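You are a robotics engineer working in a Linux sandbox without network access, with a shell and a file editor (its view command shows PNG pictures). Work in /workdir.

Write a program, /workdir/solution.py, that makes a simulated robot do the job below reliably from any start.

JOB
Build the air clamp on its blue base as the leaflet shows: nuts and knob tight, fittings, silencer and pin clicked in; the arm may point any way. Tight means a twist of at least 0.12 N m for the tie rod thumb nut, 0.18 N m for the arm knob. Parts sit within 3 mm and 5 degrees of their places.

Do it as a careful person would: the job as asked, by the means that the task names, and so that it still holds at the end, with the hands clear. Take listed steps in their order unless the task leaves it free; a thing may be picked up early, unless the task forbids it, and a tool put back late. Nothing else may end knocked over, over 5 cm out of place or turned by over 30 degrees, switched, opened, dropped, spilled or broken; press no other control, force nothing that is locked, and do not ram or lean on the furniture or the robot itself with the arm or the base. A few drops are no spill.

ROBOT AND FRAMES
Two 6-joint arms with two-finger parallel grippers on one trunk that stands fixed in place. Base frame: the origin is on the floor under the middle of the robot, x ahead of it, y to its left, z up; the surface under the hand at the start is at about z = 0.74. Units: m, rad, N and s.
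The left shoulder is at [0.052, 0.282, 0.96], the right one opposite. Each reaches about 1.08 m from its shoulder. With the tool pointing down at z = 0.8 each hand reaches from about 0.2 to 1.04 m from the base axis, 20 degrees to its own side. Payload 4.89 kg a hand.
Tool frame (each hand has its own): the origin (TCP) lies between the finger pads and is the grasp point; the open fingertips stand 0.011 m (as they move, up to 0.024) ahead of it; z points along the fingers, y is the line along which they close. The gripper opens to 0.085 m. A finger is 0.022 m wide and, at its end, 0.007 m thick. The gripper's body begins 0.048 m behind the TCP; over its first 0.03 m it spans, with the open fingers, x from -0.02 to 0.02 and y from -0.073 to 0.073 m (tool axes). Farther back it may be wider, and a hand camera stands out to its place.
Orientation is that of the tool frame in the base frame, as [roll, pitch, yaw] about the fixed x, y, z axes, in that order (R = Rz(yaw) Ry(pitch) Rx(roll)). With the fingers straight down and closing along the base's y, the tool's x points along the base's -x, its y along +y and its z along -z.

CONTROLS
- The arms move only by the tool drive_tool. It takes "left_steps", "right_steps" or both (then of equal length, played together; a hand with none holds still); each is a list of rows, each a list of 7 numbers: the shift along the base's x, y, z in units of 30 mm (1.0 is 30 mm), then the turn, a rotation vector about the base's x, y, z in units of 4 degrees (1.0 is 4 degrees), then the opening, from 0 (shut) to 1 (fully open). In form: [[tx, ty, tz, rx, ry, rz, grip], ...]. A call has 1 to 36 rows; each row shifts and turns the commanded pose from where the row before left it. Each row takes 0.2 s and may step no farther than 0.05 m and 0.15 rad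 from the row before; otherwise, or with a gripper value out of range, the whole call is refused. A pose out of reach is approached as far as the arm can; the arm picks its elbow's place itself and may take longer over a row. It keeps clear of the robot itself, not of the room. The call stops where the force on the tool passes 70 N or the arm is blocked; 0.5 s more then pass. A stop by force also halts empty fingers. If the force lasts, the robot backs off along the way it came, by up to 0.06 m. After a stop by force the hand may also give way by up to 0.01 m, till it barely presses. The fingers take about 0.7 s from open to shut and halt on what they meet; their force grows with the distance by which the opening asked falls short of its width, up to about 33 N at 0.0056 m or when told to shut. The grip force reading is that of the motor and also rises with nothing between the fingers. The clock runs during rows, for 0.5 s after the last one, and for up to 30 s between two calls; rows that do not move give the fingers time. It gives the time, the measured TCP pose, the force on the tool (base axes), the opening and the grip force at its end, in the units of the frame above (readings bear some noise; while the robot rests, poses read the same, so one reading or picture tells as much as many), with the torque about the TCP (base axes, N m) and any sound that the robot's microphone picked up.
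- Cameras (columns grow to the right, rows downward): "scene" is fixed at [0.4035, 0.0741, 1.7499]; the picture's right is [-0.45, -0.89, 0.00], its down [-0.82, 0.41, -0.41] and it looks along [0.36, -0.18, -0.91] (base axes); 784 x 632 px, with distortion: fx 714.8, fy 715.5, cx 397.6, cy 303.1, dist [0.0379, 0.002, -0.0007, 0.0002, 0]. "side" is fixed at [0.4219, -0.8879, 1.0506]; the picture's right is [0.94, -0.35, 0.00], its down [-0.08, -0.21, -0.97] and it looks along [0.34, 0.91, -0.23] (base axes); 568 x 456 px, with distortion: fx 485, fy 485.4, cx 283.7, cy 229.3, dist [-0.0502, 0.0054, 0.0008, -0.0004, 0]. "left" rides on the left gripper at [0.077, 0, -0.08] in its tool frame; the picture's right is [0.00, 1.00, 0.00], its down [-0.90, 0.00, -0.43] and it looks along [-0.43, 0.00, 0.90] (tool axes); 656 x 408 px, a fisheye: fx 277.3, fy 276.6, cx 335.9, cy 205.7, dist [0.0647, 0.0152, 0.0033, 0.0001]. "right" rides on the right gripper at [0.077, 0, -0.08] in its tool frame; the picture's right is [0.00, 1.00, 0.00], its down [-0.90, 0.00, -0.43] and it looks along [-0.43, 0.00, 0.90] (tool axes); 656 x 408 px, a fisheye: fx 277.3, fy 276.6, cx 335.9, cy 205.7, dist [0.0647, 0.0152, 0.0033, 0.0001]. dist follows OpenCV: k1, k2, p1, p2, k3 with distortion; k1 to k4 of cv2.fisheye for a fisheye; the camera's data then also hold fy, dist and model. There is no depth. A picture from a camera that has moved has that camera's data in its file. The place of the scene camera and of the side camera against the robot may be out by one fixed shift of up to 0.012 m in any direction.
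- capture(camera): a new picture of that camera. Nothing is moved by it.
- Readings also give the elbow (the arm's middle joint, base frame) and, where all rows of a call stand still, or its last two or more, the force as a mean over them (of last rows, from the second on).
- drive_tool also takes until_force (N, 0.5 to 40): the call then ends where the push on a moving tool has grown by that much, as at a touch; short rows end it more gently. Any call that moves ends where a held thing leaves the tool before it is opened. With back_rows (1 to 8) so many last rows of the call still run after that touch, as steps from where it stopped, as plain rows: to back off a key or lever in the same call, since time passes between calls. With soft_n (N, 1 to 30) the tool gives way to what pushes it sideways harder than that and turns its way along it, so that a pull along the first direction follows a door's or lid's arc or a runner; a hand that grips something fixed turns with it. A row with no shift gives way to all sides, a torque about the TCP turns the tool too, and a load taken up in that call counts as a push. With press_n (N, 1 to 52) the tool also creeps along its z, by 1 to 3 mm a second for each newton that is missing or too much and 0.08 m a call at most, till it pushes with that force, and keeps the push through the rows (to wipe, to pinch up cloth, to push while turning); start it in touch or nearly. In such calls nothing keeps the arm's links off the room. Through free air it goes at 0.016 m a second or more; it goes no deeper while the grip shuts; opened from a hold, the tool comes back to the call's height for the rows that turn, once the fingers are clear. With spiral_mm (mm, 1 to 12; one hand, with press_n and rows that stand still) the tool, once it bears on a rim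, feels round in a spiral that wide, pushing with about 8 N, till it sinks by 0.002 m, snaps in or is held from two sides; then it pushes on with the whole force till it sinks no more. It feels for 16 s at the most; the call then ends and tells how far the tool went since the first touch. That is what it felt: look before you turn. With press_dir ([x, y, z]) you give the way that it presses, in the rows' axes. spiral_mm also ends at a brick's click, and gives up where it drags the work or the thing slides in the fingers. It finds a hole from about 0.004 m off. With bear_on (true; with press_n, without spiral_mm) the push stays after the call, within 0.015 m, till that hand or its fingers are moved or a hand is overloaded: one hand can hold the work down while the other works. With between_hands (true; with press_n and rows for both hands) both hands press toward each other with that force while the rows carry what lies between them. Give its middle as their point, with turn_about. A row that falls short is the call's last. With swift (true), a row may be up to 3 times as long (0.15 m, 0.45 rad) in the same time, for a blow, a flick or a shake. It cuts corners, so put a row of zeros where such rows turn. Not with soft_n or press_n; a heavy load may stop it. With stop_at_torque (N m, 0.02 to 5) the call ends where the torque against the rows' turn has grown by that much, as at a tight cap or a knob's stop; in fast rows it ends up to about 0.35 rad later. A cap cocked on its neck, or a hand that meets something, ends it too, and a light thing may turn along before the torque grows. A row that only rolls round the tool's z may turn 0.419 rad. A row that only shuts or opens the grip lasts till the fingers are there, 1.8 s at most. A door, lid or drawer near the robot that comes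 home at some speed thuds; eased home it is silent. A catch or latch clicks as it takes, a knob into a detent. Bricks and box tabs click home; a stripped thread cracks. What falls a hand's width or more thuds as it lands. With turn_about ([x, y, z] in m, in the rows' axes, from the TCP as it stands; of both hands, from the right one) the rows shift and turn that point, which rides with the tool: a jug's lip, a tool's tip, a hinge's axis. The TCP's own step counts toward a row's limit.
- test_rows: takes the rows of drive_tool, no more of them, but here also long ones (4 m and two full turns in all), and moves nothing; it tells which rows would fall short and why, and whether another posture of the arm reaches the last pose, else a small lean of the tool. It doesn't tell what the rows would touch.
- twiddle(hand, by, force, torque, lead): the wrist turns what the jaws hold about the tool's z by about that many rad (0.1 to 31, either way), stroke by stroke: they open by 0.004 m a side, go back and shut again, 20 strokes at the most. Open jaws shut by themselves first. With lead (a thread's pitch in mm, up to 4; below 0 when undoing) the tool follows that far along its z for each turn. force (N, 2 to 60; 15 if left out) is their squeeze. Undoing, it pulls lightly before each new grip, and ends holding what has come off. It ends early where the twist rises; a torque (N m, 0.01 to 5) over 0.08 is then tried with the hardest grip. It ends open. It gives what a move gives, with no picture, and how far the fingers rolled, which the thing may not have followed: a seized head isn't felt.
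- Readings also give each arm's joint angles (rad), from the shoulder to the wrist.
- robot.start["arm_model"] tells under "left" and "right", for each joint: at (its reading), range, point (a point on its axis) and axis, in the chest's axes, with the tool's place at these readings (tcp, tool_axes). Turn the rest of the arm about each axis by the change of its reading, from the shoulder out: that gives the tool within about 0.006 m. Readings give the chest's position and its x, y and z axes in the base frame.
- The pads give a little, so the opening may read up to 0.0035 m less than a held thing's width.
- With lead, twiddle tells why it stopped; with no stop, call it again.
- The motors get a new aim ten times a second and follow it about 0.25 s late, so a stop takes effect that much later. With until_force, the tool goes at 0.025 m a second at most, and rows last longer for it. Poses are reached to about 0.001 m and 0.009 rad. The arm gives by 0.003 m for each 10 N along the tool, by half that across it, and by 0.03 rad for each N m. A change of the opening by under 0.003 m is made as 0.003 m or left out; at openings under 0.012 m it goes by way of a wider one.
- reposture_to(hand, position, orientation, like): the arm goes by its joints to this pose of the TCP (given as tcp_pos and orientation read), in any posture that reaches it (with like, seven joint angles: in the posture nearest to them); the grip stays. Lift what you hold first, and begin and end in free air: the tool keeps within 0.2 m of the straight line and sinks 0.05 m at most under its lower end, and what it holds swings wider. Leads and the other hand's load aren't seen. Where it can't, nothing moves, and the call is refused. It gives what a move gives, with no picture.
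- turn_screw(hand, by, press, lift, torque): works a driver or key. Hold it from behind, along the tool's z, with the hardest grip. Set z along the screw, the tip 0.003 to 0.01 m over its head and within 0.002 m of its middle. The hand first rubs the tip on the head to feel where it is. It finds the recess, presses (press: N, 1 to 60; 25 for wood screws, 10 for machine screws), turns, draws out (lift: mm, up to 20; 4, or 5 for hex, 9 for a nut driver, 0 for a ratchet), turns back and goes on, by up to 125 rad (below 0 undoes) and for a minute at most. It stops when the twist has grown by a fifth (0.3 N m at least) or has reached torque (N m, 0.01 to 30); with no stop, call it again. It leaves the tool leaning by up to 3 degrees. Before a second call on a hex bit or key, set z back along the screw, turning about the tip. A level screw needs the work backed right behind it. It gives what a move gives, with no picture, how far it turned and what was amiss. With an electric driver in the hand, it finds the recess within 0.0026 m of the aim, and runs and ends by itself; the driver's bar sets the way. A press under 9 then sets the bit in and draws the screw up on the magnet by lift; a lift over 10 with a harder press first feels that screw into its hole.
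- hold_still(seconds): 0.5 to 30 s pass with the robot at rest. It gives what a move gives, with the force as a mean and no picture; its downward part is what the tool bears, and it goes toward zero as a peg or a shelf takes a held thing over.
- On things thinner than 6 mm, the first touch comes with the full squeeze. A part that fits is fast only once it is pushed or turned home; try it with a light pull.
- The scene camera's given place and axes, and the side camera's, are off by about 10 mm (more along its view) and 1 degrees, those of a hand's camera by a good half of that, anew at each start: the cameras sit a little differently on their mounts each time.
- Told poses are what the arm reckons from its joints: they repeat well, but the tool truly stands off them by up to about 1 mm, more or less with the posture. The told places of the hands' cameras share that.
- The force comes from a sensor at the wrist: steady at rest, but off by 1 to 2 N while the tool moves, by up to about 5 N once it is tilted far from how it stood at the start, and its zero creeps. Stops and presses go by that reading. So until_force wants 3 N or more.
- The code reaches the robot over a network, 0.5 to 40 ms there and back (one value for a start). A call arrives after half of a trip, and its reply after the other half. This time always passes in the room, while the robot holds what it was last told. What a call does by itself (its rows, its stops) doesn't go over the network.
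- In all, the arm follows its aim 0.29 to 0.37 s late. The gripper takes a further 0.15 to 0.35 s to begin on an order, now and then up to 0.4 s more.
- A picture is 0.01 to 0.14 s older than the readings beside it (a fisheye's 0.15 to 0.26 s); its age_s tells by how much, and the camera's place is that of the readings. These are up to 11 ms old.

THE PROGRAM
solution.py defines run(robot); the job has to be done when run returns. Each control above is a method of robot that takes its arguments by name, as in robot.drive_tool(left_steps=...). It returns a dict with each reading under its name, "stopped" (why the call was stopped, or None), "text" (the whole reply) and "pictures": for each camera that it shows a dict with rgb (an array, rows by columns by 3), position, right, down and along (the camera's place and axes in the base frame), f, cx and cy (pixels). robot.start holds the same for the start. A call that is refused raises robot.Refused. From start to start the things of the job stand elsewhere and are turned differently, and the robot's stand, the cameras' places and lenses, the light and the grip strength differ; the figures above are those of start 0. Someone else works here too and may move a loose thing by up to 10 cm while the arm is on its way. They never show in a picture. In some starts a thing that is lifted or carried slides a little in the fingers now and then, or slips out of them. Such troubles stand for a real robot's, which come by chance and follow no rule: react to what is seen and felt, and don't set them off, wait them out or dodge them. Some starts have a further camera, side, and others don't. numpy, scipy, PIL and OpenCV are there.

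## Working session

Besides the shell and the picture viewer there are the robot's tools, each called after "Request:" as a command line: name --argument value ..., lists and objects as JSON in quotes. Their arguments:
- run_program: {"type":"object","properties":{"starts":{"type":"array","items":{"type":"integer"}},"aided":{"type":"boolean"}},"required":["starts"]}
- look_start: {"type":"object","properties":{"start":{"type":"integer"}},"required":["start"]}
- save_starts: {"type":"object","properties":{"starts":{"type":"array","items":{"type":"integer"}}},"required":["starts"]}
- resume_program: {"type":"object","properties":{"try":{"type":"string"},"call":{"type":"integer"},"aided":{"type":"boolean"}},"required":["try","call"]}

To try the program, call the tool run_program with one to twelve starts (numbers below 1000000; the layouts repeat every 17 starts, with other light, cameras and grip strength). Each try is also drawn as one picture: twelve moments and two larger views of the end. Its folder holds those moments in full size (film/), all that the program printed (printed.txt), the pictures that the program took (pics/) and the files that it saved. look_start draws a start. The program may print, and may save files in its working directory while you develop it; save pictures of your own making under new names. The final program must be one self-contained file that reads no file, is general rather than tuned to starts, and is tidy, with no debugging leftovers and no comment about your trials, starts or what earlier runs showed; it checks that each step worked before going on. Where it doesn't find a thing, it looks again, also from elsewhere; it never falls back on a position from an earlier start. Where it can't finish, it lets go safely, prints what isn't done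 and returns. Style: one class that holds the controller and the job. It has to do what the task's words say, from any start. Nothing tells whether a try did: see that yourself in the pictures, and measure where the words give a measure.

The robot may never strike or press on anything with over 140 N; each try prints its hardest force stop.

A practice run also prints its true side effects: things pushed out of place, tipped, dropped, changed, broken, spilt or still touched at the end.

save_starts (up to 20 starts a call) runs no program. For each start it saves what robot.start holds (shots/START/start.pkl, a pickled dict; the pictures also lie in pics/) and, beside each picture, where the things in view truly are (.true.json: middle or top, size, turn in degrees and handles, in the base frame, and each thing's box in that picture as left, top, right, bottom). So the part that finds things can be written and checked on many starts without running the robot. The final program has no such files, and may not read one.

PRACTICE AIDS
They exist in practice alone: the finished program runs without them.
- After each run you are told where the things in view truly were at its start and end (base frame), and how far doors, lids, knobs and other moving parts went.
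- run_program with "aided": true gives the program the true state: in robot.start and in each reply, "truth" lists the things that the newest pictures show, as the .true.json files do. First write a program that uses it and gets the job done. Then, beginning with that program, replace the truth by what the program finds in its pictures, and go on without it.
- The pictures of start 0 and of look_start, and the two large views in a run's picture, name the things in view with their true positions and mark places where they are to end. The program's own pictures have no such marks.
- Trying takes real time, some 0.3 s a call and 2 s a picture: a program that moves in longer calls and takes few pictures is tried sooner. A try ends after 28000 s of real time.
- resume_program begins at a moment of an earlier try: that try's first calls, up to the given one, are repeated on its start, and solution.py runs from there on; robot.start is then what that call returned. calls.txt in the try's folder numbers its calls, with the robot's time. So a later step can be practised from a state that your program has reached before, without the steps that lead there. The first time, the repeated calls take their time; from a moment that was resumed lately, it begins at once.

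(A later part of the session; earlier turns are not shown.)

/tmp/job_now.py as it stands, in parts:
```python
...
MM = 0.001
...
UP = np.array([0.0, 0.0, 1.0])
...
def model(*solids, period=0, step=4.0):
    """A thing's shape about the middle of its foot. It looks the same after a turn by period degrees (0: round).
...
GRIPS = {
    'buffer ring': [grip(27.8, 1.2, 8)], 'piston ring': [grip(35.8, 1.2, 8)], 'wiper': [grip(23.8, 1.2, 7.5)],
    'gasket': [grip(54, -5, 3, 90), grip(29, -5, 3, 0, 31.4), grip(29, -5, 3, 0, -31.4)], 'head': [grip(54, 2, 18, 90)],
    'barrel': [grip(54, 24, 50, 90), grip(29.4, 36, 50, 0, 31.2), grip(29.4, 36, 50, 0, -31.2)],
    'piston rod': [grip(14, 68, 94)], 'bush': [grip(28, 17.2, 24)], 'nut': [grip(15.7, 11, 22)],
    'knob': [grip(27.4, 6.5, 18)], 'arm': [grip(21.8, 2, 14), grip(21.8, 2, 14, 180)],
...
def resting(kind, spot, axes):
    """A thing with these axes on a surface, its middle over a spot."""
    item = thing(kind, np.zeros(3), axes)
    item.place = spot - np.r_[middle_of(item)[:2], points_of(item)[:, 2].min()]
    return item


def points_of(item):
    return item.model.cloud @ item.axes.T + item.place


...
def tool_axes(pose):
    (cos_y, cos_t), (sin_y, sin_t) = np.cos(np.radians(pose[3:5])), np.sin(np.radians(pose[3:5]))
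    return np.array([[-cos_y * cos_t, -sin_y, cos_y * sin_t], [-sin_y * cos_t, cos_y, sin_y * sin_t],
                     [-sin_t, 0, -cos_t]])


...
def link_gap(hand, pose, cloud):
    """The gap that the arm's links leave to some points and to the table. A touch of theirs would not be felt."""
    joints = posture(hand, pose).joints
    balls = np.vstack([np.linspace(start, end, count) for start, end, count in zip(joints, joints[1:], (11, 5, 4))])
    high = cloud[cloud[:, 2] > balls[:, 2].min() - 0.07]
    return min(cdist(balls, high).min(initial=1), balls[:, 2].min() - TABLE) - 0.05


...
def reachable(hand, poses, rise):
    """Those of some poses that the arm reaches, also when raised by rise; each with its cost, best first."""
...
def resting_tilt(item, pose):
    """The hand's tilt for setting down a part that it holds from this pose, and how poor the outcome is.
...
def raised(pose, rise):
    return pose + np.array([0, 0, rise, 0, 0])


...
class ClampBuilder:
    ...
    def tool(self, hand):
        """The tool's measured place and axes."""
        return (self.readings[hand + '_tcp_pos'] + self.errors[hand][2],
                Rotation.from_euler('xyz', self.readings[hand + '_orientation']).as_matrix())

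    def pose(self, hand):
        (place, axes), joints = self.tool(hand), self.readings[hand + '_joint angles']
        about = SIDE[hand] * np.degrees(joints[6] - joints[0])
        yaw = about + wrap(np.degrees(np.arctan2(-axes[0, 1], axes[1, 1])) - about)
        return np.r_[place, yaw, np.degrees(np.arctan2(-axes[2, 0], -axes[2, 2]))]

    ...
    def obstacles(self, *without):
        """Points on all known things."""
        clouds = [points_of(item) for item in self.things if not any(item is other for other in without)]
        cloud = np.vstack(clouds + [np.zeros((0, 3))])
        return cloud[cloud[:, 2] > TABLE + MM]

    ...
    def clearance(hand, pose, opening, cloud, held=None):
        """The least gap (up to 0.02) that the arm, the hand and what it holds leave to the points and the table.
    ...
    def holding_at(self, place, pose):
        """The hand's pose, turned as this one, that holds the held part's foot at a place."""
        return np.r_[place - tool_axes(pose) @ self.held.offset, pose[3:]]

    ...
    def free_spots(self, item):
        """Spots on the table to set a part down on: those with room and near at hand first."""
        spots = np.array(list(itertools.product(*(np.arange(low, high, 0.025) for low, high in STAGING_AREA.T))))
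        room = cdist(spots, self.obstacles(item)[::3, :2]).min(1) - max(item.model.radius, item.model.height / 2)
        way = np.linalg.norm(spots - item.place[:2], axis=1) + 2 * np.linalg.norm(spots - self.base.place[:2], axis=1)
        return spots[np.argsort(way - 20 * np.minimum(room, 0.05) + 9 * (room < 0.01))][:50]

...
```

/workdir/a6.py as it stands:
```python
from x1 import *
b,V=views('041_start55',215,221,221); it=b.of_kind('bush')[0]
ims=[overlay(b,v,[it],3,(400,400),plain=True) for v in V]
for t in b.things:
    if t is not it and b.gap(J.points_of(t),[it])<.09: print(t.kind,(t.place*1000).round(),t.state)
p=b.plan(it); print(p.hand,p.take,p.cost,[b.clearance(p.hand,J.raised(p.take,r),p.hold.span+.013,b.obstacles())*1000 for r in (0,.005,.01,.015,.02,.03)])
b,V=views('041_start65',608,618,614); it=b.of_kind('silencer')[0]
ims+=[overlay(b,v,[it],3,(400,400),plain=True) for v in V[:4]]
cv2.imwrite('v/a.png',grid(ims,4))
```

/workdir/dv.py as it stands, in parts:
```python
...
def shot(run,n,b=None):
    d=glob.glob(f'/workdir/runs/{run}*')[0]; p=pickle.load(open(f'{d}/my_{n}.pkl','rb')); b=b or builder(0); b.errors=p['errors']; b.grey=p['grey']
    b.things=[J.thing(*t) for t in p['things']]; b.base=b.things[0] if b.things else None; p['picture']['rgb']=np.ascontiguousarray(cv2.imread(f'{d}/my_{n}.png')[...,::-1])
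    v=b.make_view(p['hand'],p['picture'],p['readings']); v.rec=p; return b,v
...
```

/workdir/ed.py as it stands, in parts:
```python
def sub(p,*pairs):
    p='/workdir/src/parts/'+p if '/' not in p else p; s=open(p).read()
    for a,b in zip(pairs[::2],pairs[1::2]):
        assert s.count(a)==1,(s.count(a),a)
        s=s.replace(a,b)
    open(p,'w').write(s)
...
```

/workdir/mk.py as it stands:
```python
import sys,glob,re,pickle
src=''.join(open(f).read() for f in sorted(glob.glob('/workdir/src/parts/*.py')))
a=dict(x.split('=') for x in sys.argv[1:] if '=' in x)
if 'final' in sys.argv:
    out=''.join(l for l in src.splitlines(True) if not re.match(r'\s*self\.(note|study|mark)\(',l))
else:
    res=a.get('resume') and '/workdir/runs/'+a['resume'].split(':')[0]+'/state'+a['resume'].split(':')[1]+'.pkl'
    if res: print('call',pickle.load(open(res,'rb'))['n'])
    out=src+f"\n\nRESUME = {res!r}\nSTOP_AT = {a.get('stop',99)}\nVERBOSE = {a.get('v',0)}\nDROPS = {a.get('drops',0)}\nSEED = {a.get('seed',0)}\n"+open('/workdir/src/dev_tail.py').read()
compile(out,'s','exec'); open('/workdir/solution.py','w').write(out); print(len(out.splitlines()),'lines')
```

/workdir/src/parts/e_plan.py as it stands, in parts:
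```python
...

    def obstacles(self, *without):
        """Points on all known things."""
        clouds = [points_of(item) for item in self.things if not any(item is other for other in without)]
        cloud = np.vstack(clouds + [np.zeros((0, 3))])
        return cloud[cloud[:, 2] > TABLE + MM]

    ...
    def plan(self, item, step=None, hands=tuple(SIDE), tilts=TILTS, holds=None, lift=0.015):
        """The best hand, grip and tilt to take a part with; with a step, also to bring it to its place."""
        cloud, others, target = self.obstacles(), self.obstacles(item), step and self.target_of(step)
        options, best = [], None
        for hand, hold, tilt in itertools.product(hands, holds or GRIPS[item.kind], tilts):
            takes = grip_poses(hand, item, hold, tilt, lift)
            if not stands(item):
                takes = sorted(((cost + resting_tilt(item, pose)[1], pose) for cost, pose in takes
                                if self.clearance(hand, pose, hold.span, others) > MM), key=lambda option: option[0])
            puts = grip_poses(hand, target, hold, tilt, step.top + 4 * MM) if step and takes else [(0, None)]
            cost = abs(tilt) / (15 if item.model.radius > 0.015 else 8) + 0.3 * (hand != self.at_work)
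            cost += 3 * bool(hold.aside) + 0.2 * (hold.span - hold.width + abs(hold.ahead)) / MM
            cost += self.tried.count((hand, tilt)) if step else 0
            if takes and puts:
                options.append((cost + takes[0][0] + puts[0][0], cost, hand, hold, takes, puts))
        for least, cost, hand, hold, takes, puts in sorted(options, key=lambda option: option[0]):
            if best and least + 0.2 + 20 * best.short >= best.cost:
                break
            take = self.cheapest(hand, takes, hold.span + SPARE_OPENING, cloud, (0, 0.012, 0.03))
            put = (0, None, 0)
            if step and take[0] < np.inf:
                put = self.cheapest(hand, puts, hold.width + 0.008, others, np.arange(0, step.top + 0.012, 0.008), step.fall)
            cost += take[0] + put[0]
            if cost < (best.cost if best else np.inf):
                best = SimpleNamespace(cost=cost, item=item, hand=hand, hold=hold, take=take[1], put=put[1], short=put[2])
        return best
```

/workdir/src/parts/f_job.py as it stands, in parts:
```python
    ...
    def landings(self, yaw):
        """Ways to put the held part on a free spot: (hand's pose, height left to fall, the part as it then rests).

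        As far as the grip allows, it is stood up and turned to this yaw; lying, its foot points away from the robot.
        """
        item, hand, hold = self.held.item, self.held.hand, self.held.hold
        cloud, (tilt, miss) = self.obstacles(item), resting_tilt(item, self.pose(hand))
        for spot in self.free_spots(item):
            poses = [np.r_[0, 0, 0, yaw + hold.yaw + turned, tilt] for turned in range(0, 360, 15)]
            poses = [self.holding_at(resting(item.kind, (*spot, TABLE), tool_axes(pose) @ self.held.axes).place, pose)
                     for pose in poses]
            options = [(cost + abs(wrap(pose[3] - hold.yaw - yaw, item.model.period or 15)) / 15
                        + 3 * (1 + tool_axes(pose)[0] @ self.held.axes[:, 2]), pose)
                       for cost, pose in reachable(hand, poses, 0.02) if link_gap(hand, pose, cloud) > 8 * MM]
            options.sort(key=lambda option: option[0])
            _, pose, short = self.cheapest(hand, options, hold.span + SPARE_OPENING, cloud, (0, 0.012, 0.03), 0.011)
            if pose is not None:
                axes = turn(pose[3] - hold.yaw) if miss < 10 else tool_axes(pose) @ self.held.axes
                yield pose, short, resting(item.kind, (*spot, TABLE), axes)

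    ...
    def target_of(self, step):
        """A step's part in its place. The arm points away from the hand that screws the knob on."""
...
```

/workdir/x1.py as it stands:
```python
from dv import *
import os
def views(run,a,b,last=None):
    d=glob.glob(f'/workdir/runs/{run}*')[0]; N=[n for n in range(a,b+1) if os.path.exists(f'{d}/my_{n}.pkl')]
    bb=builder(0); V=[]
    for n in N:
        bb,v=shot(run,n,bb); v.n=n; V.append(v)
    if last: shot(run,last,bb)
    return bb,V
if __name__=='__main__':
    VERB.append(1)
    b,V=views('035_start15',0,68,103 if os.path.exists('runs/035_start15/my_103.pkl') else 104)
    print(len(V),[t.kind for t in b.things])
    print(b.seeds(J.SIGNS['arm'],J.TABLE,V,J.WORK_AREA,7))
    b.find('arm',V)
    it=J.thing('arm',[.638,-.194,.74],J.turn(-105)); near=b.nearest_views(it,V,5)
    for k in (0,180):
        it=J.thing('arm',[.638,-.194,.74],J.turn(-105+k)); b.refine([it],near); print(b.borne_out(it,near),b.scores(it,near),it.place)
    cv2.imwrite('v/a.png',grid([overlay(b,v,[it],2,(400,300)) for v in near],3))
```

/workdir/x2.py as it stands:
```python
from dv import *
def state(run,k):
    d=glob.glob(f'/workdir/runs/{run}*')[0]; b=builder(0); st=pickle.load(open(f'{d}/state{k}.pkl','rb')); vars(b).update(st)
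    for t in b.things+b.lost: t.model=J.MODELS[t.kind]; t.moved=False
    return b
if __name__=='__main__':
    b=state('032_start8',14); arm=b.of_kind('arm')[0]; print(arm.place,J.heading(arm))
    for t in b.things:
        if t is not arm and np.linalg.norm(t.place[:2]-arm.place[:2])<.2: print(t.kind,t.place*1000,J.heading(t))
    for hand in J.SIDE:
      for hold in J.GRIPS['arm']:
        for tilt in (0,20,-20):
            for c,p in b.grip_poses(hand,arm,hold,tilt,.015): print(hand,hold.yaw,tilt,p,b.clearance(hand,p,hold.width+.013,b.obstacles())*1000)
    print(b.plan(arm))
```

View /workdir/v/a.png

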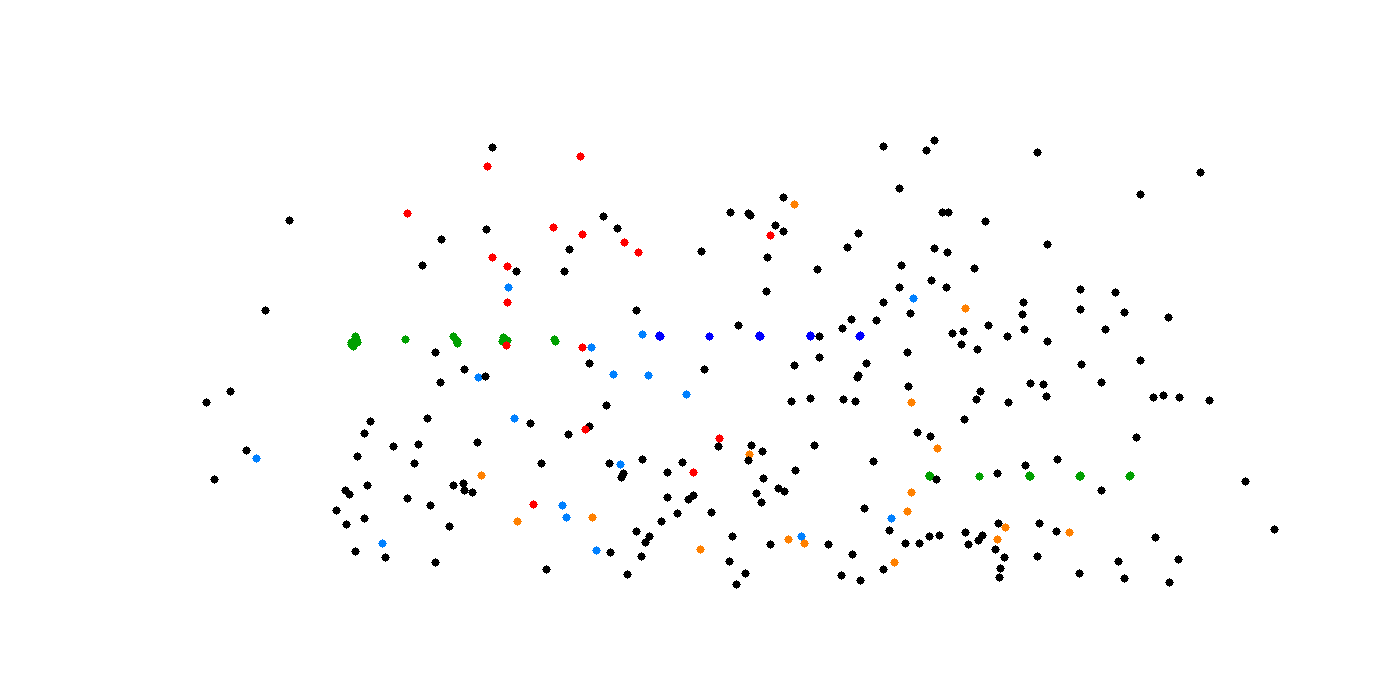

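```bash
cd /workdir && sed -i 's/^p=b.plan(it); print(p.hand,p.take,p.cost,/p=b.make_way(it); print(p.item.kind,vars(p.hold),p.hand,p.take,p.cost,/' a6.py && python a6.py | tail -2
```

```text
nut [740. -49. 740.] loose
bush {'width': 0.028, 'span': 0.028, 'low': 0.0172, 'top': 0.024, 'yaw': 0, 'aside': 0.0, 'ahead': -0.007} right [ 0.724 -0.084  0.771 23.02  34.   ] 7.572484292827153 [np.float64(1.7586776212980912), np.float64(5.091903575962162), np.float64(9.237091438737375), np.float64(13.382279301512582), np.float64(15.854961400178187), 20.0]
```

View /workdir/v/a.png

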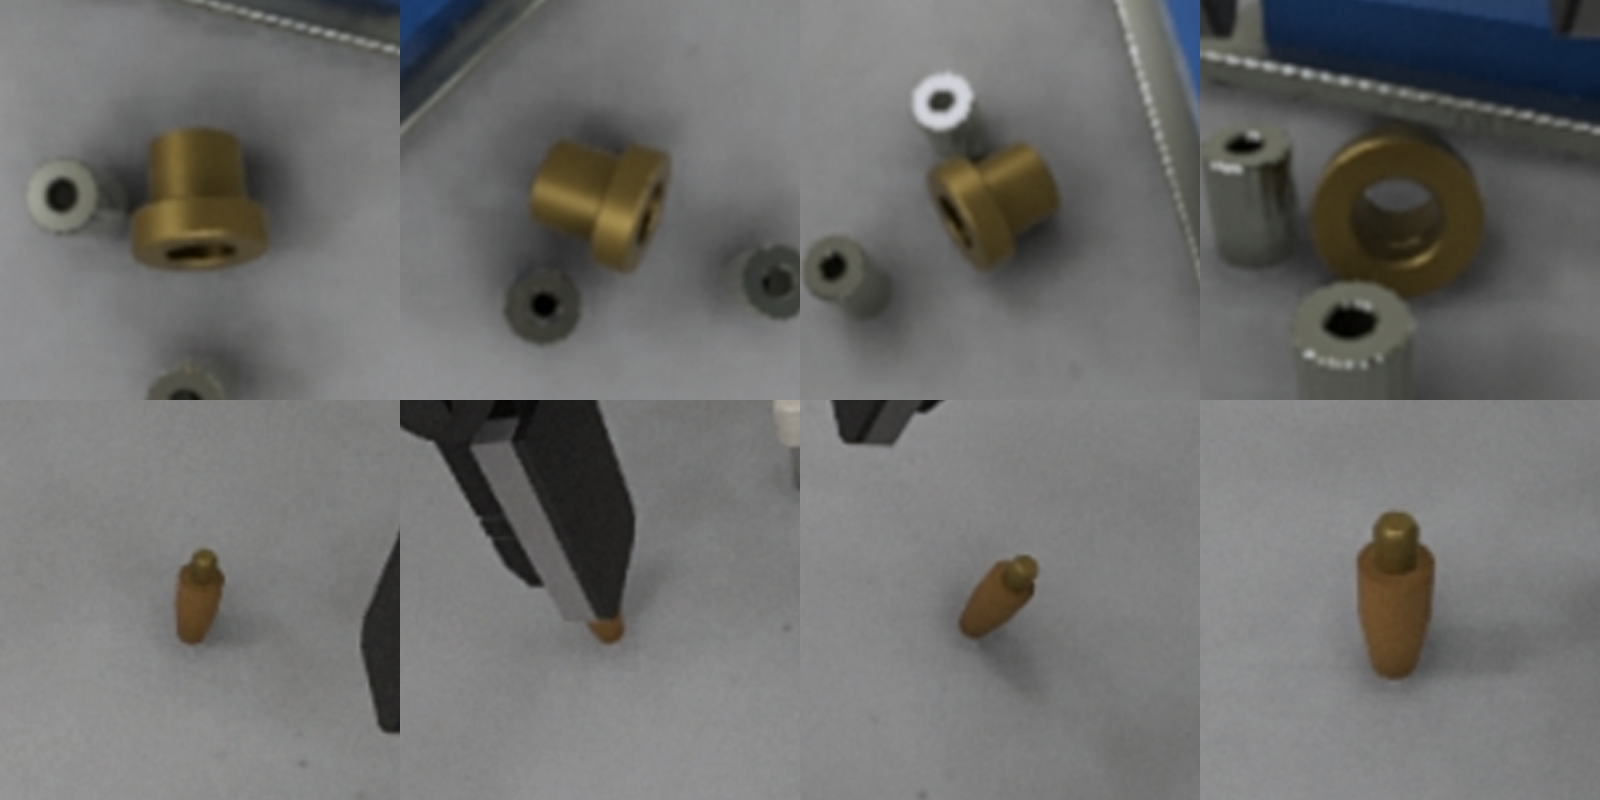

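```bash
cd /workdir && cat > a7.py <<'E'
from x1 import *
from types import SimpleNamespace as NS
b,v=shot('041_start65',618); it=b.things[v.rec['held']]; b.readings={**b.readings,**v.rec['readings']}; hand='right'; b.done=16
place,axes=b.tool(hand); b.held=NS(item=it,hand=hand,hold=J.GRIPS['silencer'][0],offset=(it.place-place)@axes,axes=axes.T@it.axes,width=.0138)
print(b.pose(hand),b.held.offset*1000,J.resting_tilt(it,b.pose(hand)),it.model.lying)
tilt,miss=J.resting_tilt(it,b.pose(hand)); cloud=b.obstacles(it); hold=b.held.hold
for spot in b.free_spots(it)[:3]:
    poses=[np.r_[0,0,0,t,tilt] for t in range(0,360,30)]
    poses=[b.holding_at(J.resting(it.kind,(*spot,.74),J.tool_axes(p)@b.held.axes).place,p) for p in poses]
    for c,p in J.reachable(hand,poses,.02): print(spot,p,round(J.link_gap(hand,p,cloud)*1000),[round(b.clearance(hand,J.raised(p,r),hold.span+.013,cloud)*1000,1) for r in (0,.005,.01,.015)])
E
python a7.py
```

```text
[ 0.879 -0.315  0.782 -0.423 29.737] [-1.697  0.575  7.053] (np.int64(-60), np.float64(10.263458894772356)) 90
[ 0.795 -0.2  ] [  0.808  -0.223   0.752 -60.    -60.   ] 83 [np.float64(-6.3), np.float64(-1.3), np.float64(3.7), np.float64(8.7)]
[ 0.795 -0.2  ] [  0.796  -0.174   0.752  90.    -60.   ] 3 [np.float64(-15.7), np.float64(-14.5), np.float64(-10.7), np.float64(-7.8)]
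[ 0.795 -0.2  ] [  0.794  -0.226   0.752 -90.    -60.   ] 83 [np.float64(-11.5), np.float64(-9.0), np.float64(-5.5), np.float64(-2.0)]
[ 0.795 -0.2  ] [  0.782  -0.177   0.752 120.    -60.   ] 66 [np.float64(-9.6), np.float64(-6.4), np.float64(-2.8), np.float64(1.2)]
[ 0.795 -0.2  ] [   0.781   -0.223    0.752 -120.     -60.   ] 34 [np.float64(-26.5), np.float64(-22.2), np.float64(-19.9), np.float64(-19.9)]
[ 0.795 -0.2  ] [  0.772  -0.186   0.752 150.    -60.   ] 9 [np.float64(-6.3), np.float64(-1.3), np.float64(3.7), np.float64(8.7)]
[ 0.795 -0.2  ] [   0.772   -0.213    0.752 -150.     -60.   ] 1 [np.float64(-12.3), np.float64(-7.9), np.float64(-3.6), np.float64(0.7)]
[ 0.72  -0.125] [  0.733  -0.148   0.752 -60.    -60.   ] 83 [np.float64(-6.3), np.float64(-1.3), np.float64(3.7), np.float64(8.7)]
[ 0.72  -0.125] [  0.721  -0.099   0.752  90.    -60.   ] 83 [np.float64(-6.3), np.float64(-1.3), np.float64(3.7), np.float64(6.5)]
[ 0.72  -0.125] [  0.719  -0.151   0.752 -90.    -60.   ] 83 [np.float64(-18.7), np.float64(-16.4), np.float64(-13.9), np.float64(-10.7)]
[ 0.72  -0.125] [  0.707  -0.102   0.752 120.    -60.   ] 83 [np.float64(-6.3), np.float64(-1.3), np.float64(3.7), np.float64(8.7)]
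[ 0.72  -0.125] [   0.706   -0.148    0.752 -120.     -60.   ] 23 [np.float64(-6.3), np.float64(-1.3), np.float64(3.7), np.float64(8.7)]
[ 0.72  -0.125] [  0.697  -0.111   0.752 150.    -60.   ] 17 [np.float64(-6.3), np.float64(-1.3), np.float64(3.7), np.float64(8.7)]
[ 0.72  -0.125] [   0.697   -0.138    0.752 -150.     -60.   ] -1 [np.float64(-6.3), np.float64(-1.3), np.float64(3.7), np.float64(8.7)]
[ 0.72  -0.125] [  0.694  -0.124   0.752 180.    -60.   ] -2 [np.float64(-6.3), np.float64(-1.3), np.float64(3.7), np.float64(8.7)]
[ 0.72 -0.1 ] [  0.733  -0.123   0.752 -60.    -60.   ] 83 [np.float64(-6.3), np.float64(-1.3), np.float64(3.7), np.float64(8.7)]
[ 0.72 -0.1 ] [  0.721  -0.074   0.752  90.    -60.   ] 81 [np.float64(-6.3), np.float64(-1.3), np.float64(3.7), np.float64(6.5)]
[ 0.72 -0.1 ] [  0.719  -0.126   0.752 -90.    -60.   ] 83 [np.float64(-12.1), np.float64(-8.4), np.float64(-4.1), np.float64(0.3)]
[ 0.72 -0.1 ] [  0.707  -0.077   0.752 120.    -60.   ] 83 [np.float64(-6.3), np.float64(-1.3), np.float64(3.7), np.float64(8.7)]
[ 0.72 -0.1 ] [   0.706   -0.123    0.752 -120.     -60.   ] 20 [np.float64(-6.3), np.float64(-1.3), np.float64(3.7), np.float64(8.7)]
[ 0.72 -0.1 ] [  0.697  -0.086   0.752 150.    -60.   ] 20 [np.float64(-6.3), np.float64(-1.3), np.float64(3.7), np.float64(8.7)]
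[ 0.72 -0.1 ] [  0.694  -0.099   0.752 180.    -60.   ] -2 [np.float64(-6.3), np.float64(-1.3), np.float64(3.7), np.float64(8.7)]
[ 0.72 -0.1 ] [   0.697   -0.113    0.752 -150.     -60.   ] -2 [np.float64(-6.3), np.float64(-1.3), np.float64(3.7), np.float64(8.7)]
```

```bash
cd /workdir && python - <<'E'
from ed import *
sub('e_plan.py','''        """Points on all known things."""
        clouds = [points_of(item) for item in self.things if not any(item is other for other in without)]
''','''        """Points on all known things. Loose ones count as higher, so that no fingertip comes down on them."""
        clouds = [points_of(item) + (item.state == 'loose') * 3 * MM * UP for item in self.things if item is not without]
''','def obstacles(self, *without):','def obstacles(self, without=None):',
'''        cloud, others, target = self.obstacles(), self.obstacles(item), step and self.target_of(step)
        options, best = [], None
''','''        others, target = self.obstacles(item), step and self.target_of(step)
        cloud, options, best = np.vstack([others, points_of(item)]), [], None
''')
sub('f_job.py','''        for spot in self.free_spots(item):
''','''        for fall, spot in itertools.product((0.011, 0.02), self.free_spots(item)):
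''','(0, 0.012, 0.03), 0.011)','(0, 0.012, 0.03), fall)')
E
grep -n "obstacles(" src/parts/*.py; cat fake.py; sed -n 1,60p z2.py
```

```text
src/parts/b_init.py:148:        cloud, pose = self.obstacles(), drawn_in(hand, pose)
src/parts/e_plan.py:3:    def obstacles(self, without=None):
src/parts/e_plan.py:44:        start, cloud = self.pose(hand), self.obstacles(self.held and self.held.item)
src/parts/e_plan.py:87:        others, target = self.obstacles(item), step and self.target_of(step)
src/parts/f_job.py:244:        room = cdist(spots, self.obstacles(item)[::3, :2]).min(1) - max(item.model.radius, item.model.height / 2)
src/parts/f_job.py:254:        cloud, (tilt, miss) = self.obstacles(item), resting_tilt(item, self.pose(hand))
"""kinematic stand-in robot: exercises control flow and routes offline"""
from x2 import *
from scipy.spatial.transform import Rotation as Ro
class Fake:
    class Refused(Exception): pass
    def __init__(s,b):
        s.b=b; s.r=dict(b.readings); s.n=0; s.rows=0; s.strokes=s.flipped=0; s.yaw={}
        for h in J.SIDE:
            s.set(h,b.aims[h].place,b.aims[h].axes,0); s.r[h+'_opening']=b.asked[h]
    def set(s,h,p,R,about):
        yaw=about+J.wrap(np.degrees(np.arctan2(-R[0,1],R[1,1]))-about); s.yaw[h]=yaw
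        pose=np.r_[p,yaw,np.degrees(np.arctan2(-R[2,0],-R[2,2]))]; a=J.posture(h,pose)
        q=np.zeros(7); q[0]=-J.SIDE[h]*np.radians(a.bearing); q[6]=J.SIDE[h]*np.radians(yaw-a.bearing)
        s.r.update({h+'_tcp_pos':np.array(p),h+'_orientation':Ro.from_matrix(R).as_euler('xyz'),h+'_joint angles':q})
        if a.stretch>0.812 or abs(yaw-a.bearing)>175: print('   !! reach',h,pose,a.stretch,yaw-a.bearing)
    def drive_tool(s,left_steps=None,right_steps=None,**o):
        h='left' if left_steps else 'right'; rows=np.array(left_steps or right_steps); s.n+=1; s.rows+=len(rows); b=s.b
        assert len(rows)<=36 and np.linalg.norm(rows[:,:3],axis=1).max()*.03<=.05 and rows[:,6].min()>=0 and rows[:,6].max()<=1
        s.r=dict(s.r); s.r.update(stopped=None,text='',heard='')
        if o.get('until_force') and rows[0,6]==0 and not b.held: rows=rows[:-1]; s.r['stopped']='touch'
        if o.get('until_force') and b.held and J.STEPS[b.done].finish and rows[0,2]<0 and b.held.item.place[2]>.76 and np.linalg.norm((b.held.item.place-b.base.place)[:2])<.07:
            if b.done==13 and not s.flipped: s.flipped=1
            else: rows[:,2]*=(b.held.item.place[2]-b.target_of(J.STEPS[b.done]).place[2])/(-rows[:,2].sum()*.03); s.r['stopped']='touch'
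        if o.get('stop_at_torque'):
            s.strokes+=1
            if s.strokes>=7: rows=rows[:len(rows)//2]; s.r['stopped']='torque'
            if s.strokes>=8: s.strokes=0
        if o.get('press_n'): s.r['heard']='a snap'
        for row in rows:
            R=Ro.from_euler('xyz',s.r[h+'_orientation']).as_matrix(); w=np.radians(row[3:6]*4)
            assert np.linalg.norm(w)<=.15 or (np.linalg.norm(w)<=.419 and np.linalg.norm(np.cross(w,R[:,2]))<.01),w
            s.set(h,s.r[h+'_tcp_pos']+row[:3]*.03,cv2.Rodrigues(w)[0]@R,s.yaw[h])
        g=rows[-1,6]*.085; s.r[h+'_opening']=max(g,s.width-.001) if s.width and g<s.width else g
        return s.r
def prepared(run,k=0):
    b=state(run,k)
    for t in b.things: t.proof=1
    if not b.of_kind('arm'): b.things.append(J.thing('arm',[.7,.1,.74],J.turn(40)))
    f=b.robot=Fake(b); b.readings=f.r; f.width=0
    def wrapm(name,pre):
        g=getattr(b,name); setattr(b,name,lambda *a:(pre(*a),g(*a))[1])
    wrapm('reach_for',lambda p,*a:setattr(f,'width',p.hold.width)); wrapm('align_square',lambda *a:setattr(f,'width',.009)); wrapm('click',lambda *a:setattr(f,'width',0))
    b.look=lambda h:None; b.confirm=lambda *a:True; b.slide_seen=lambda:0; b.follow_base=b.check_seated=lambda *a:None
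    b.measure_arm=lambda:b.circle(b.of_kind('arm')[0].place); b.survey=lambda:None
    b.mark=lambda:None
    b.note=lambda *w: (w[0] in('TROUBLE','shadowed','set down') or w[0]=='route' and w[1]<0) and print('  ',b.done,*w,flush=True)
    return b
if __name__=='__main__':
    for i in eval(sys.argv[1]):
        b=prepared(f'{sys.argv[2]}_start{i}'); t=time.time(); b.build(); print(i,'calls',b.robot.n,'rows',b.robot.rows,round(time.time()-t),'s',flush=True)
"""benchmark of fallen_fits: python z2.py kinds [indices]"""
from dv import *
import x1,os
EV=pickle.load(open('events.pkl','rb'))
cache={}
def load_event(e):
    d='runs/'+e['run']; b,V=x1.views(e['run'],e['N'][0],e['N'][-1])
    if hasattr(b,'remember_table'):
        if e['run'] not in cache:
            cache.clear()
            N=sorted(int(f.split('_')[-1][:-4]) for f in glob.glob(d+'/my_*.pkl'))
            k=next(n for n in N if len(pickle.load(open(f'{d}/my_{n}.pkl','rb'))['things'])>5)
            b0,V0=x1.views(e['run'],0,k-1); shot(e['run'],k,b0); b0.remember_table(V0[:32]); cache[e['run']]=b0.bare
        b.bare=cache[e['run']]
    return b,V
def area_of(e): return J.WORK_AREA if e['sweep'] else e['spot'][:2]+np.array([[-.16],[.16]])
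if __name__=='__main__':
    kinds=sys.argv[1].split(','); idx=eval(sys.argv[2]) if len(sys.argv)>2 else range(len(EV))
    for i in idx:
        e=EV[i]
        if e['kind'] not in kinds and kinds!=['all'] or 32<=i<=57: continue
        b,V=load_event(e); t=time.time(); fits=b.fallen_fits(e['kind'],V,area_of(e)); t=time.time()-t
        T=[np.array(c) for c,_ in e['truth']]; ok=lambda it: any(np.linalg.norm((J.middle_of(it)-c)[:2])<(.012 if e['kind']!='piston rod' else .05) for c in T)
        inarea=[bool(((c[:2]>area_of(e)[0])&(c[:2]<area_of(e)[1])).all() and c[2]>.73) for c in T]
        tw=max([w for w,it in fits if ok(it)],default=0); F=[(round(w,2),(J.middle_of(it)*1000).round().astype(int).tolist(),round(np.degrees(np.arccos(it.axes[2,2].clip(-1,1))))) for w,it in fits if not ok(it)]
        print(i,e['run'][2:].replace('_start','s'),e['kind'],'S'*e['sweep'],f'{t:.0f}s',f'true {tw:.2f}',[((np.array(c)*1000).round().astype(int).tolist(),tl) for c,tl in e['truth']] if tw<.9 else '','' if any(inarea) else 'OUT','false',F[:2] if not T or F and F[0][0]>.6 else '',flush=True)
```

```bash
cd /workdir && (timeout 560 python fake.py "[42,43,44,45,46,47,48,49]" 040 | grep -v '!! reach' > /tmp/o0 & (timeout 300 python fake.py "[50,51,52,53]" 040;  timeout 260 python fake.py "[54,55,56,57,58]" 041) | grep -v '!! reach' > /tmp/o1; wait); cat /tmp/o0 /tmp/o1 | cut -c1-150
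```

```text
   13 TROUBLE the nut is upside down
   13 set down nut [ 0.792  0.173  0.777 29.996 10.   ] [ 0.  0. -1.] 0
   13 set down nut [   0.716    0.059    0.753 -105.004  -60.   ] [ 0.259  0.966 -0.   ] 9.75551410343672
   13 set down nut [  0.73    0.067   0.766  59.996 -60.   ] [0. 0. 1.] 4.346968344625322
The air clamp is built.
42 calls 474 rows 3997 67 s
   13 TROUBLE the nut is upside down
   13 set down nut [  0.772   0.188   0.753 150.031 -60.   ] [ 0.866 -0.5   -0.   ] 9.755514097380232
   13 set down nut [  0.804   0.191   0.767  60.031 -60.   ] [0. 0. 1.] 0
The air clamp is built.
43 calls 463 rows 3726 47 s
   13 TROUBLE the nut is upside down
   13 set down nut [ 0.793  0.124  0.777 29.966 18.   ] [ 0.  0. -1.] 0
   13 set down nut [  0.72    0.034   0.753 -90.034 -60.   ] [ 0.001  1.    -0.   ] 9.755514102275871
   13 set down nut [  0.73    0.042   0.766  59.966 -60.   ] [0. 0. 1.] 0
The air clamp is built.
44 calls 470 rows 3783 67 s
   0 set down buffer ring [  0.645   0.075   0.765 -15.038   0.   ] [0. 0. 1.] 0
   13 TROUBLE the nut is upside down
   13 set down nut [ 0.72  -0.05   0.775 14.962  0.   ] [ 0.  0. -1.] 0
   13 set down nut [  0.72   -0.059   0.753  89.962 -60.   ] [-0.001 -1.    -0.   ] 9.755514104611892
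   13 set down nut [  0.73   -0.092   0.766 -60.038 -60.   ] [0. 0. 1.] 4.345685124299796
The air clamp is built.
45 calls 476 rows 3752 75 s
   13 TROUBLE the nut is upside down
   13 set down nut [  0.798   0.023   0.777 -30.017 -10.   ] [-0.  0. -1.] 0
   13 set down nut [  0.741   0.016   0.753 104.983 -60.   ] [ 0.259 -0.966  0.   ] 9.755514095940272
   13 set down nut [  0.735   0.017   0.766 119.983 -60.   ] [0. 0. 1.] 0
The air clamp is built.
46 calls 465 rows 3625 59 s
   13 TROUBLE the nut is upside down
   13 set down nut [ 0.792  0.173  0.777 29.957 10.   ] [-0. -0. -1.] 0
   13 set down nut [  0.72    0.084   0.753 -90.043 -60.   ] [0.001 1.    0.   ] 9.755514103000737
   13 set down nut [  0.73    0.092   0.766  59.957 -60.   ] [0. 0. 1.] 0
The air clamp is built.
47 calls 471 rows 3730 69 s
   13 TROUBLE the nut is upside down
   13 set down nut [ 0.795  0.075  0.775 30.024  0.   ] [ 0.  0. -1.] 0
   13 set down nut [  0.745   0.059   0.753 -89.976 -60.   ] [-0.  1. -0.] 9.755514105924064
   13 set down nut [  0.755   0.067   0.766  60.024 -60.   ] [0. 0. 1.] 0
The air clamp is built.
48 calls 470 rows 3684 70 s
   13 TROUBLE the nut is upside down
   13 set down nut [ 0.783  0.155  0.762 59.979 38.   ] [0.5   0.866 0.   ] 4.262621719408439
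   13 set down nut [  0.805   0.192   0.766  59.979 -60.   ] [0. 0. 1.] 0
The air clamp is built.
49 calls 464 rows 3856 76 s
   13 TROUBLE the nut is upside down
   13 set down nut [ 0.795  0.025  0.775 14.964  0.   ] [ 0.  0. -1.] 0
   13 set down nut [  0.741   0.016   0.753 104.964 -60.   ] [ 0.258 -0.966 -0.   ] 9.755514104725467
   13 set down nut [  0.735   0.017   0.766 119.964 -60.   ] [0. 0. 1.] 0
The air clamp is built.
50 calls 464 rows 3542 64 s
   13 TROUBLE the nut is upside down
   13 set down nut [ 0.795  0.075  0.775 30.026  0.   ] [-0. -0. -1.] 0
   13 set down nut [  0.745   0.059   0.753 -89.974 -60.   ] [-0.  1.  0.] 9.75551410309677
   13 set down nut [  0.755   0.067   0.766  60.026 -60.   ] [0. 0. 1.] 0
The air clamp is built.
51 calls 471 rows 3793 60 s
   13 TROUBLE the nut is upside down
   13 set down nut [ 0.792  0.173  0.777 30.031 10.   ] [ 0.  0. -1.] 0
   13 set down nut [  0.731   0.208   0.753 150.031 -60.   ] [ 0.866 -0.5   -0.   ] 9.755514105239834
   13 set down nut [  0.805   0.192   0.766  60.031 -60.   ] [0. 0. 1.] 0
The air clamp is built.
52 calls 473 rows 3772 67 s
   13 TROUBLE the nut is upside down
   13 set down nut [ 0.717 -0.101  0.776 14.925  7.   ] [ 0.  0. -1.] 0
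   13 set down nut [  0.72   -0.109   0.753  89.925 -60.   ] [-0.001 -1.    -0.   ] 9.75551410622005
   13 set down nut [  0.73   -0.142   0.766 -60.075 -60.   ] [0. 0. 1.] 7.275863495380147
The air clamp is built.
53 calls 466 rows 3606 65 s
   13 TROUBLE the nut is upside down
   13 set down nut [  0.72    0.024   0.755 -90.044 -60.   ] [ 0.001  0.998 -0.07 ] 8.421277923271017
   13 set down nut [   0.715    0.031    0.766 -105.044  -60.   ] [0. 0. 1.] 0
The air clamp is built.
54 calls 461 rows 3737 53 s
   13 TROUBLE the nut is upside down
   13 set down nut [ 0.795  0.075  0.775 29.949  0.   ] [-0. -0. -1.] 0
   13 set down nut [  0.745   0.059   0.753 -90.051 -60.   ] [0.001 1.    0.   ] 9.755514097426973
   13 set down nut [  0.755   0.067   0.766  59.949 -60.   ] [0. 0. 1.] 0
   14 set down arm [  0.791   0.105   0.768 -50.     30.   ] [0. 0. 1.] 0
The air clamp is built.
55 calls 478 rows 3729 64 s
   13 TROUBLE the nut is upside down
   13 set down nut [ 0.792 -0.026  0.777 14.943 18.   ] [ 0.  0. -1.] 0
   13 set down nut [   0.791   -0.015    0.753 -105.057  -60.   ] [ 0.26   0.966 -0.   ] 9.755514102719738
   13 set down nut [  0.8    -0.006   0.766  74.943 -60.   ] [0. 0. 1.] 0
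The air clamp is built.
56 calls 470 rows 3802 63 s
   13 TROUBLE the nut is upside down
   13 set down nut [ 0.792 -0.026  0.777 14.986 14.   ] [ 0.  0. -1.] 0
   13 set down nut [  0.741  -0.034   0.753 104.986 -60.   ] [ 0.259 -0.966 -0.   ] 9.755514104858584
   13 set down nut [  0.74   -0.031   0.766 104.986 -60.   ] [0. 0. 1.] 0
The air clamp is built.
57 calls 465 rows 3619 56 s
   13 TROUBLE the nut is upside down
```

```bash
cd /workdir && python - <<'E'
from ed import *
sub('e_plan.py','''        for hand, hold, tilt in itertools.product(hands, holds or GRIPS[item.kind], tilts):
''','''        holds = holds or [hold for hold in GRIPS[item.kind] if not (step and hold.aside)]
        for hand, hold, tilt in itertools.product(hands, holds, tilts):
''')
E
(timeout 500 python z2.py nut > /tmp/o0 & timeout 500 python fake.py "[56,58]" 041 | grep -v '!! reach' > /tmp/o1; wait); cat /tmp/o0 /tmp/o1 | cut -c1-190
```

```text
3 6s12 nut  9s true 0.93   false 
5 6s13 nut  18s true 1.57   false 
8 6s9 nut  11s true 1.98   false 
17 7s12 nut  10s true 2.11   false 
18 7s12 nut  9s true 0.65 [([768, -106, 747], 90)]  false 
19 7s14 nut  7s true 1.72   false [(np.float64(0.82), [673, -245, 769], 4)]
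22 7s18 nut  8s true 2.02   false 
25 8s11 nut  12s true 1.84   false 
26 8s21 nut  13s true 1.38   false 
27 8s23 nut  8s true 1.87   false 
29 8s25 nut  14s true 1.62   false 
62 9s32 nut  18s true 2.32   false 
77 9s34 nut  10s true 2.14   false 
78 9s34 nut  14s true 0.43 [([869, -150, 747], 90)]  false 
86 9s35 nut  19s true 1.73   false [(np.float64(0.71), [894, -186, 769], 83), (np.float64(0.43), [747, -160, 748], 90)]
87 9s35 nut  14s true 0.00 [([838, -268, 747], 90)] OUT false 
88 9s35 nut S 26s true 1.28   false 
89 9s35 nut  9s true 0.00 [([838, -268, 747], 90)] OUT false 
90 9s35 nut  10s true 0.79 [([838, -268, 747], 90)]  false 
91 9s35 nut  9s true 1.24   false 
92 9s35 nut  8s true 0.98   false 
93 9s35 nut  9s true 1.64   false 
103 9s36 nut  9s true 1.46   false 
104 9s36 nut S 32s true 1.63   false 
105 9s36 nut  20s true 1.49   false 
106 9s36 nut  13s true 0.00 [([730, -332, 781], 0)] OUT false 
107 9s36 nut S 45s true 1.51   false 
108 9s36 nut  13s true 0.00 [([730, -332, 781], 0)] OUT false 
109 9s36 nut  10s true 0.00 [([730, -332, 781], 0)] OUT false 
110 9s36 nut  10s true 0.00 [([730, -332, 781], 0)] OUT false 
111 9s36 nut  12s true 0.00 [([730, -332, 781], 0)] OUT false 
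112 9s36 nut  6s true 0.00 [([730, -332, 781], 0)] OUT false 
116 9s37 nut  8s true 1.02   false 
   2 set down barrel [ 0.664  0.157  0.802 -0.057 30.   ] [0. 0. 1.] 0
   13 TROUBLE the nut is upside down
   13 set down nut [ 0.792 -0.026  0.777 14.943 18.   ] [ 0.  0. -1.] 0
   13 set down nut [   0.791   -0.015    0.753 -105.057  -60.   ] [ 0.26   0.966 -0.   ] 9.75551410271985
   13 set down nut [  0.8    -0.006   0.766  74.943 -60.   ] [0. 0. 1.] 0
The air clamp is built.
56 calls 479 rows 3867 77 s
   13 TROUBLE the nut is upside down
   13 set down nut [ 0.792  0.173  0.777 29.991 10.   ] [ 0.  0. -1.] 0
   13 set down nut [   0.716    0.084    0.753 -105.009  -60.   ] [ 0.259  0.966 -0.   ] 9.755514101356829
   13 set down nut [  0.73    0.092   0.766  59.991 -60.   ] [0. 0. 1.] 0
The air clamp is built.
58 calls 472 rows 3810 67 s
```

```bash
cd /workdir && cp -r src/parts src/parts_v042 && python mk.py drops=0.05 seed=3
```

```text
1912 lines
```

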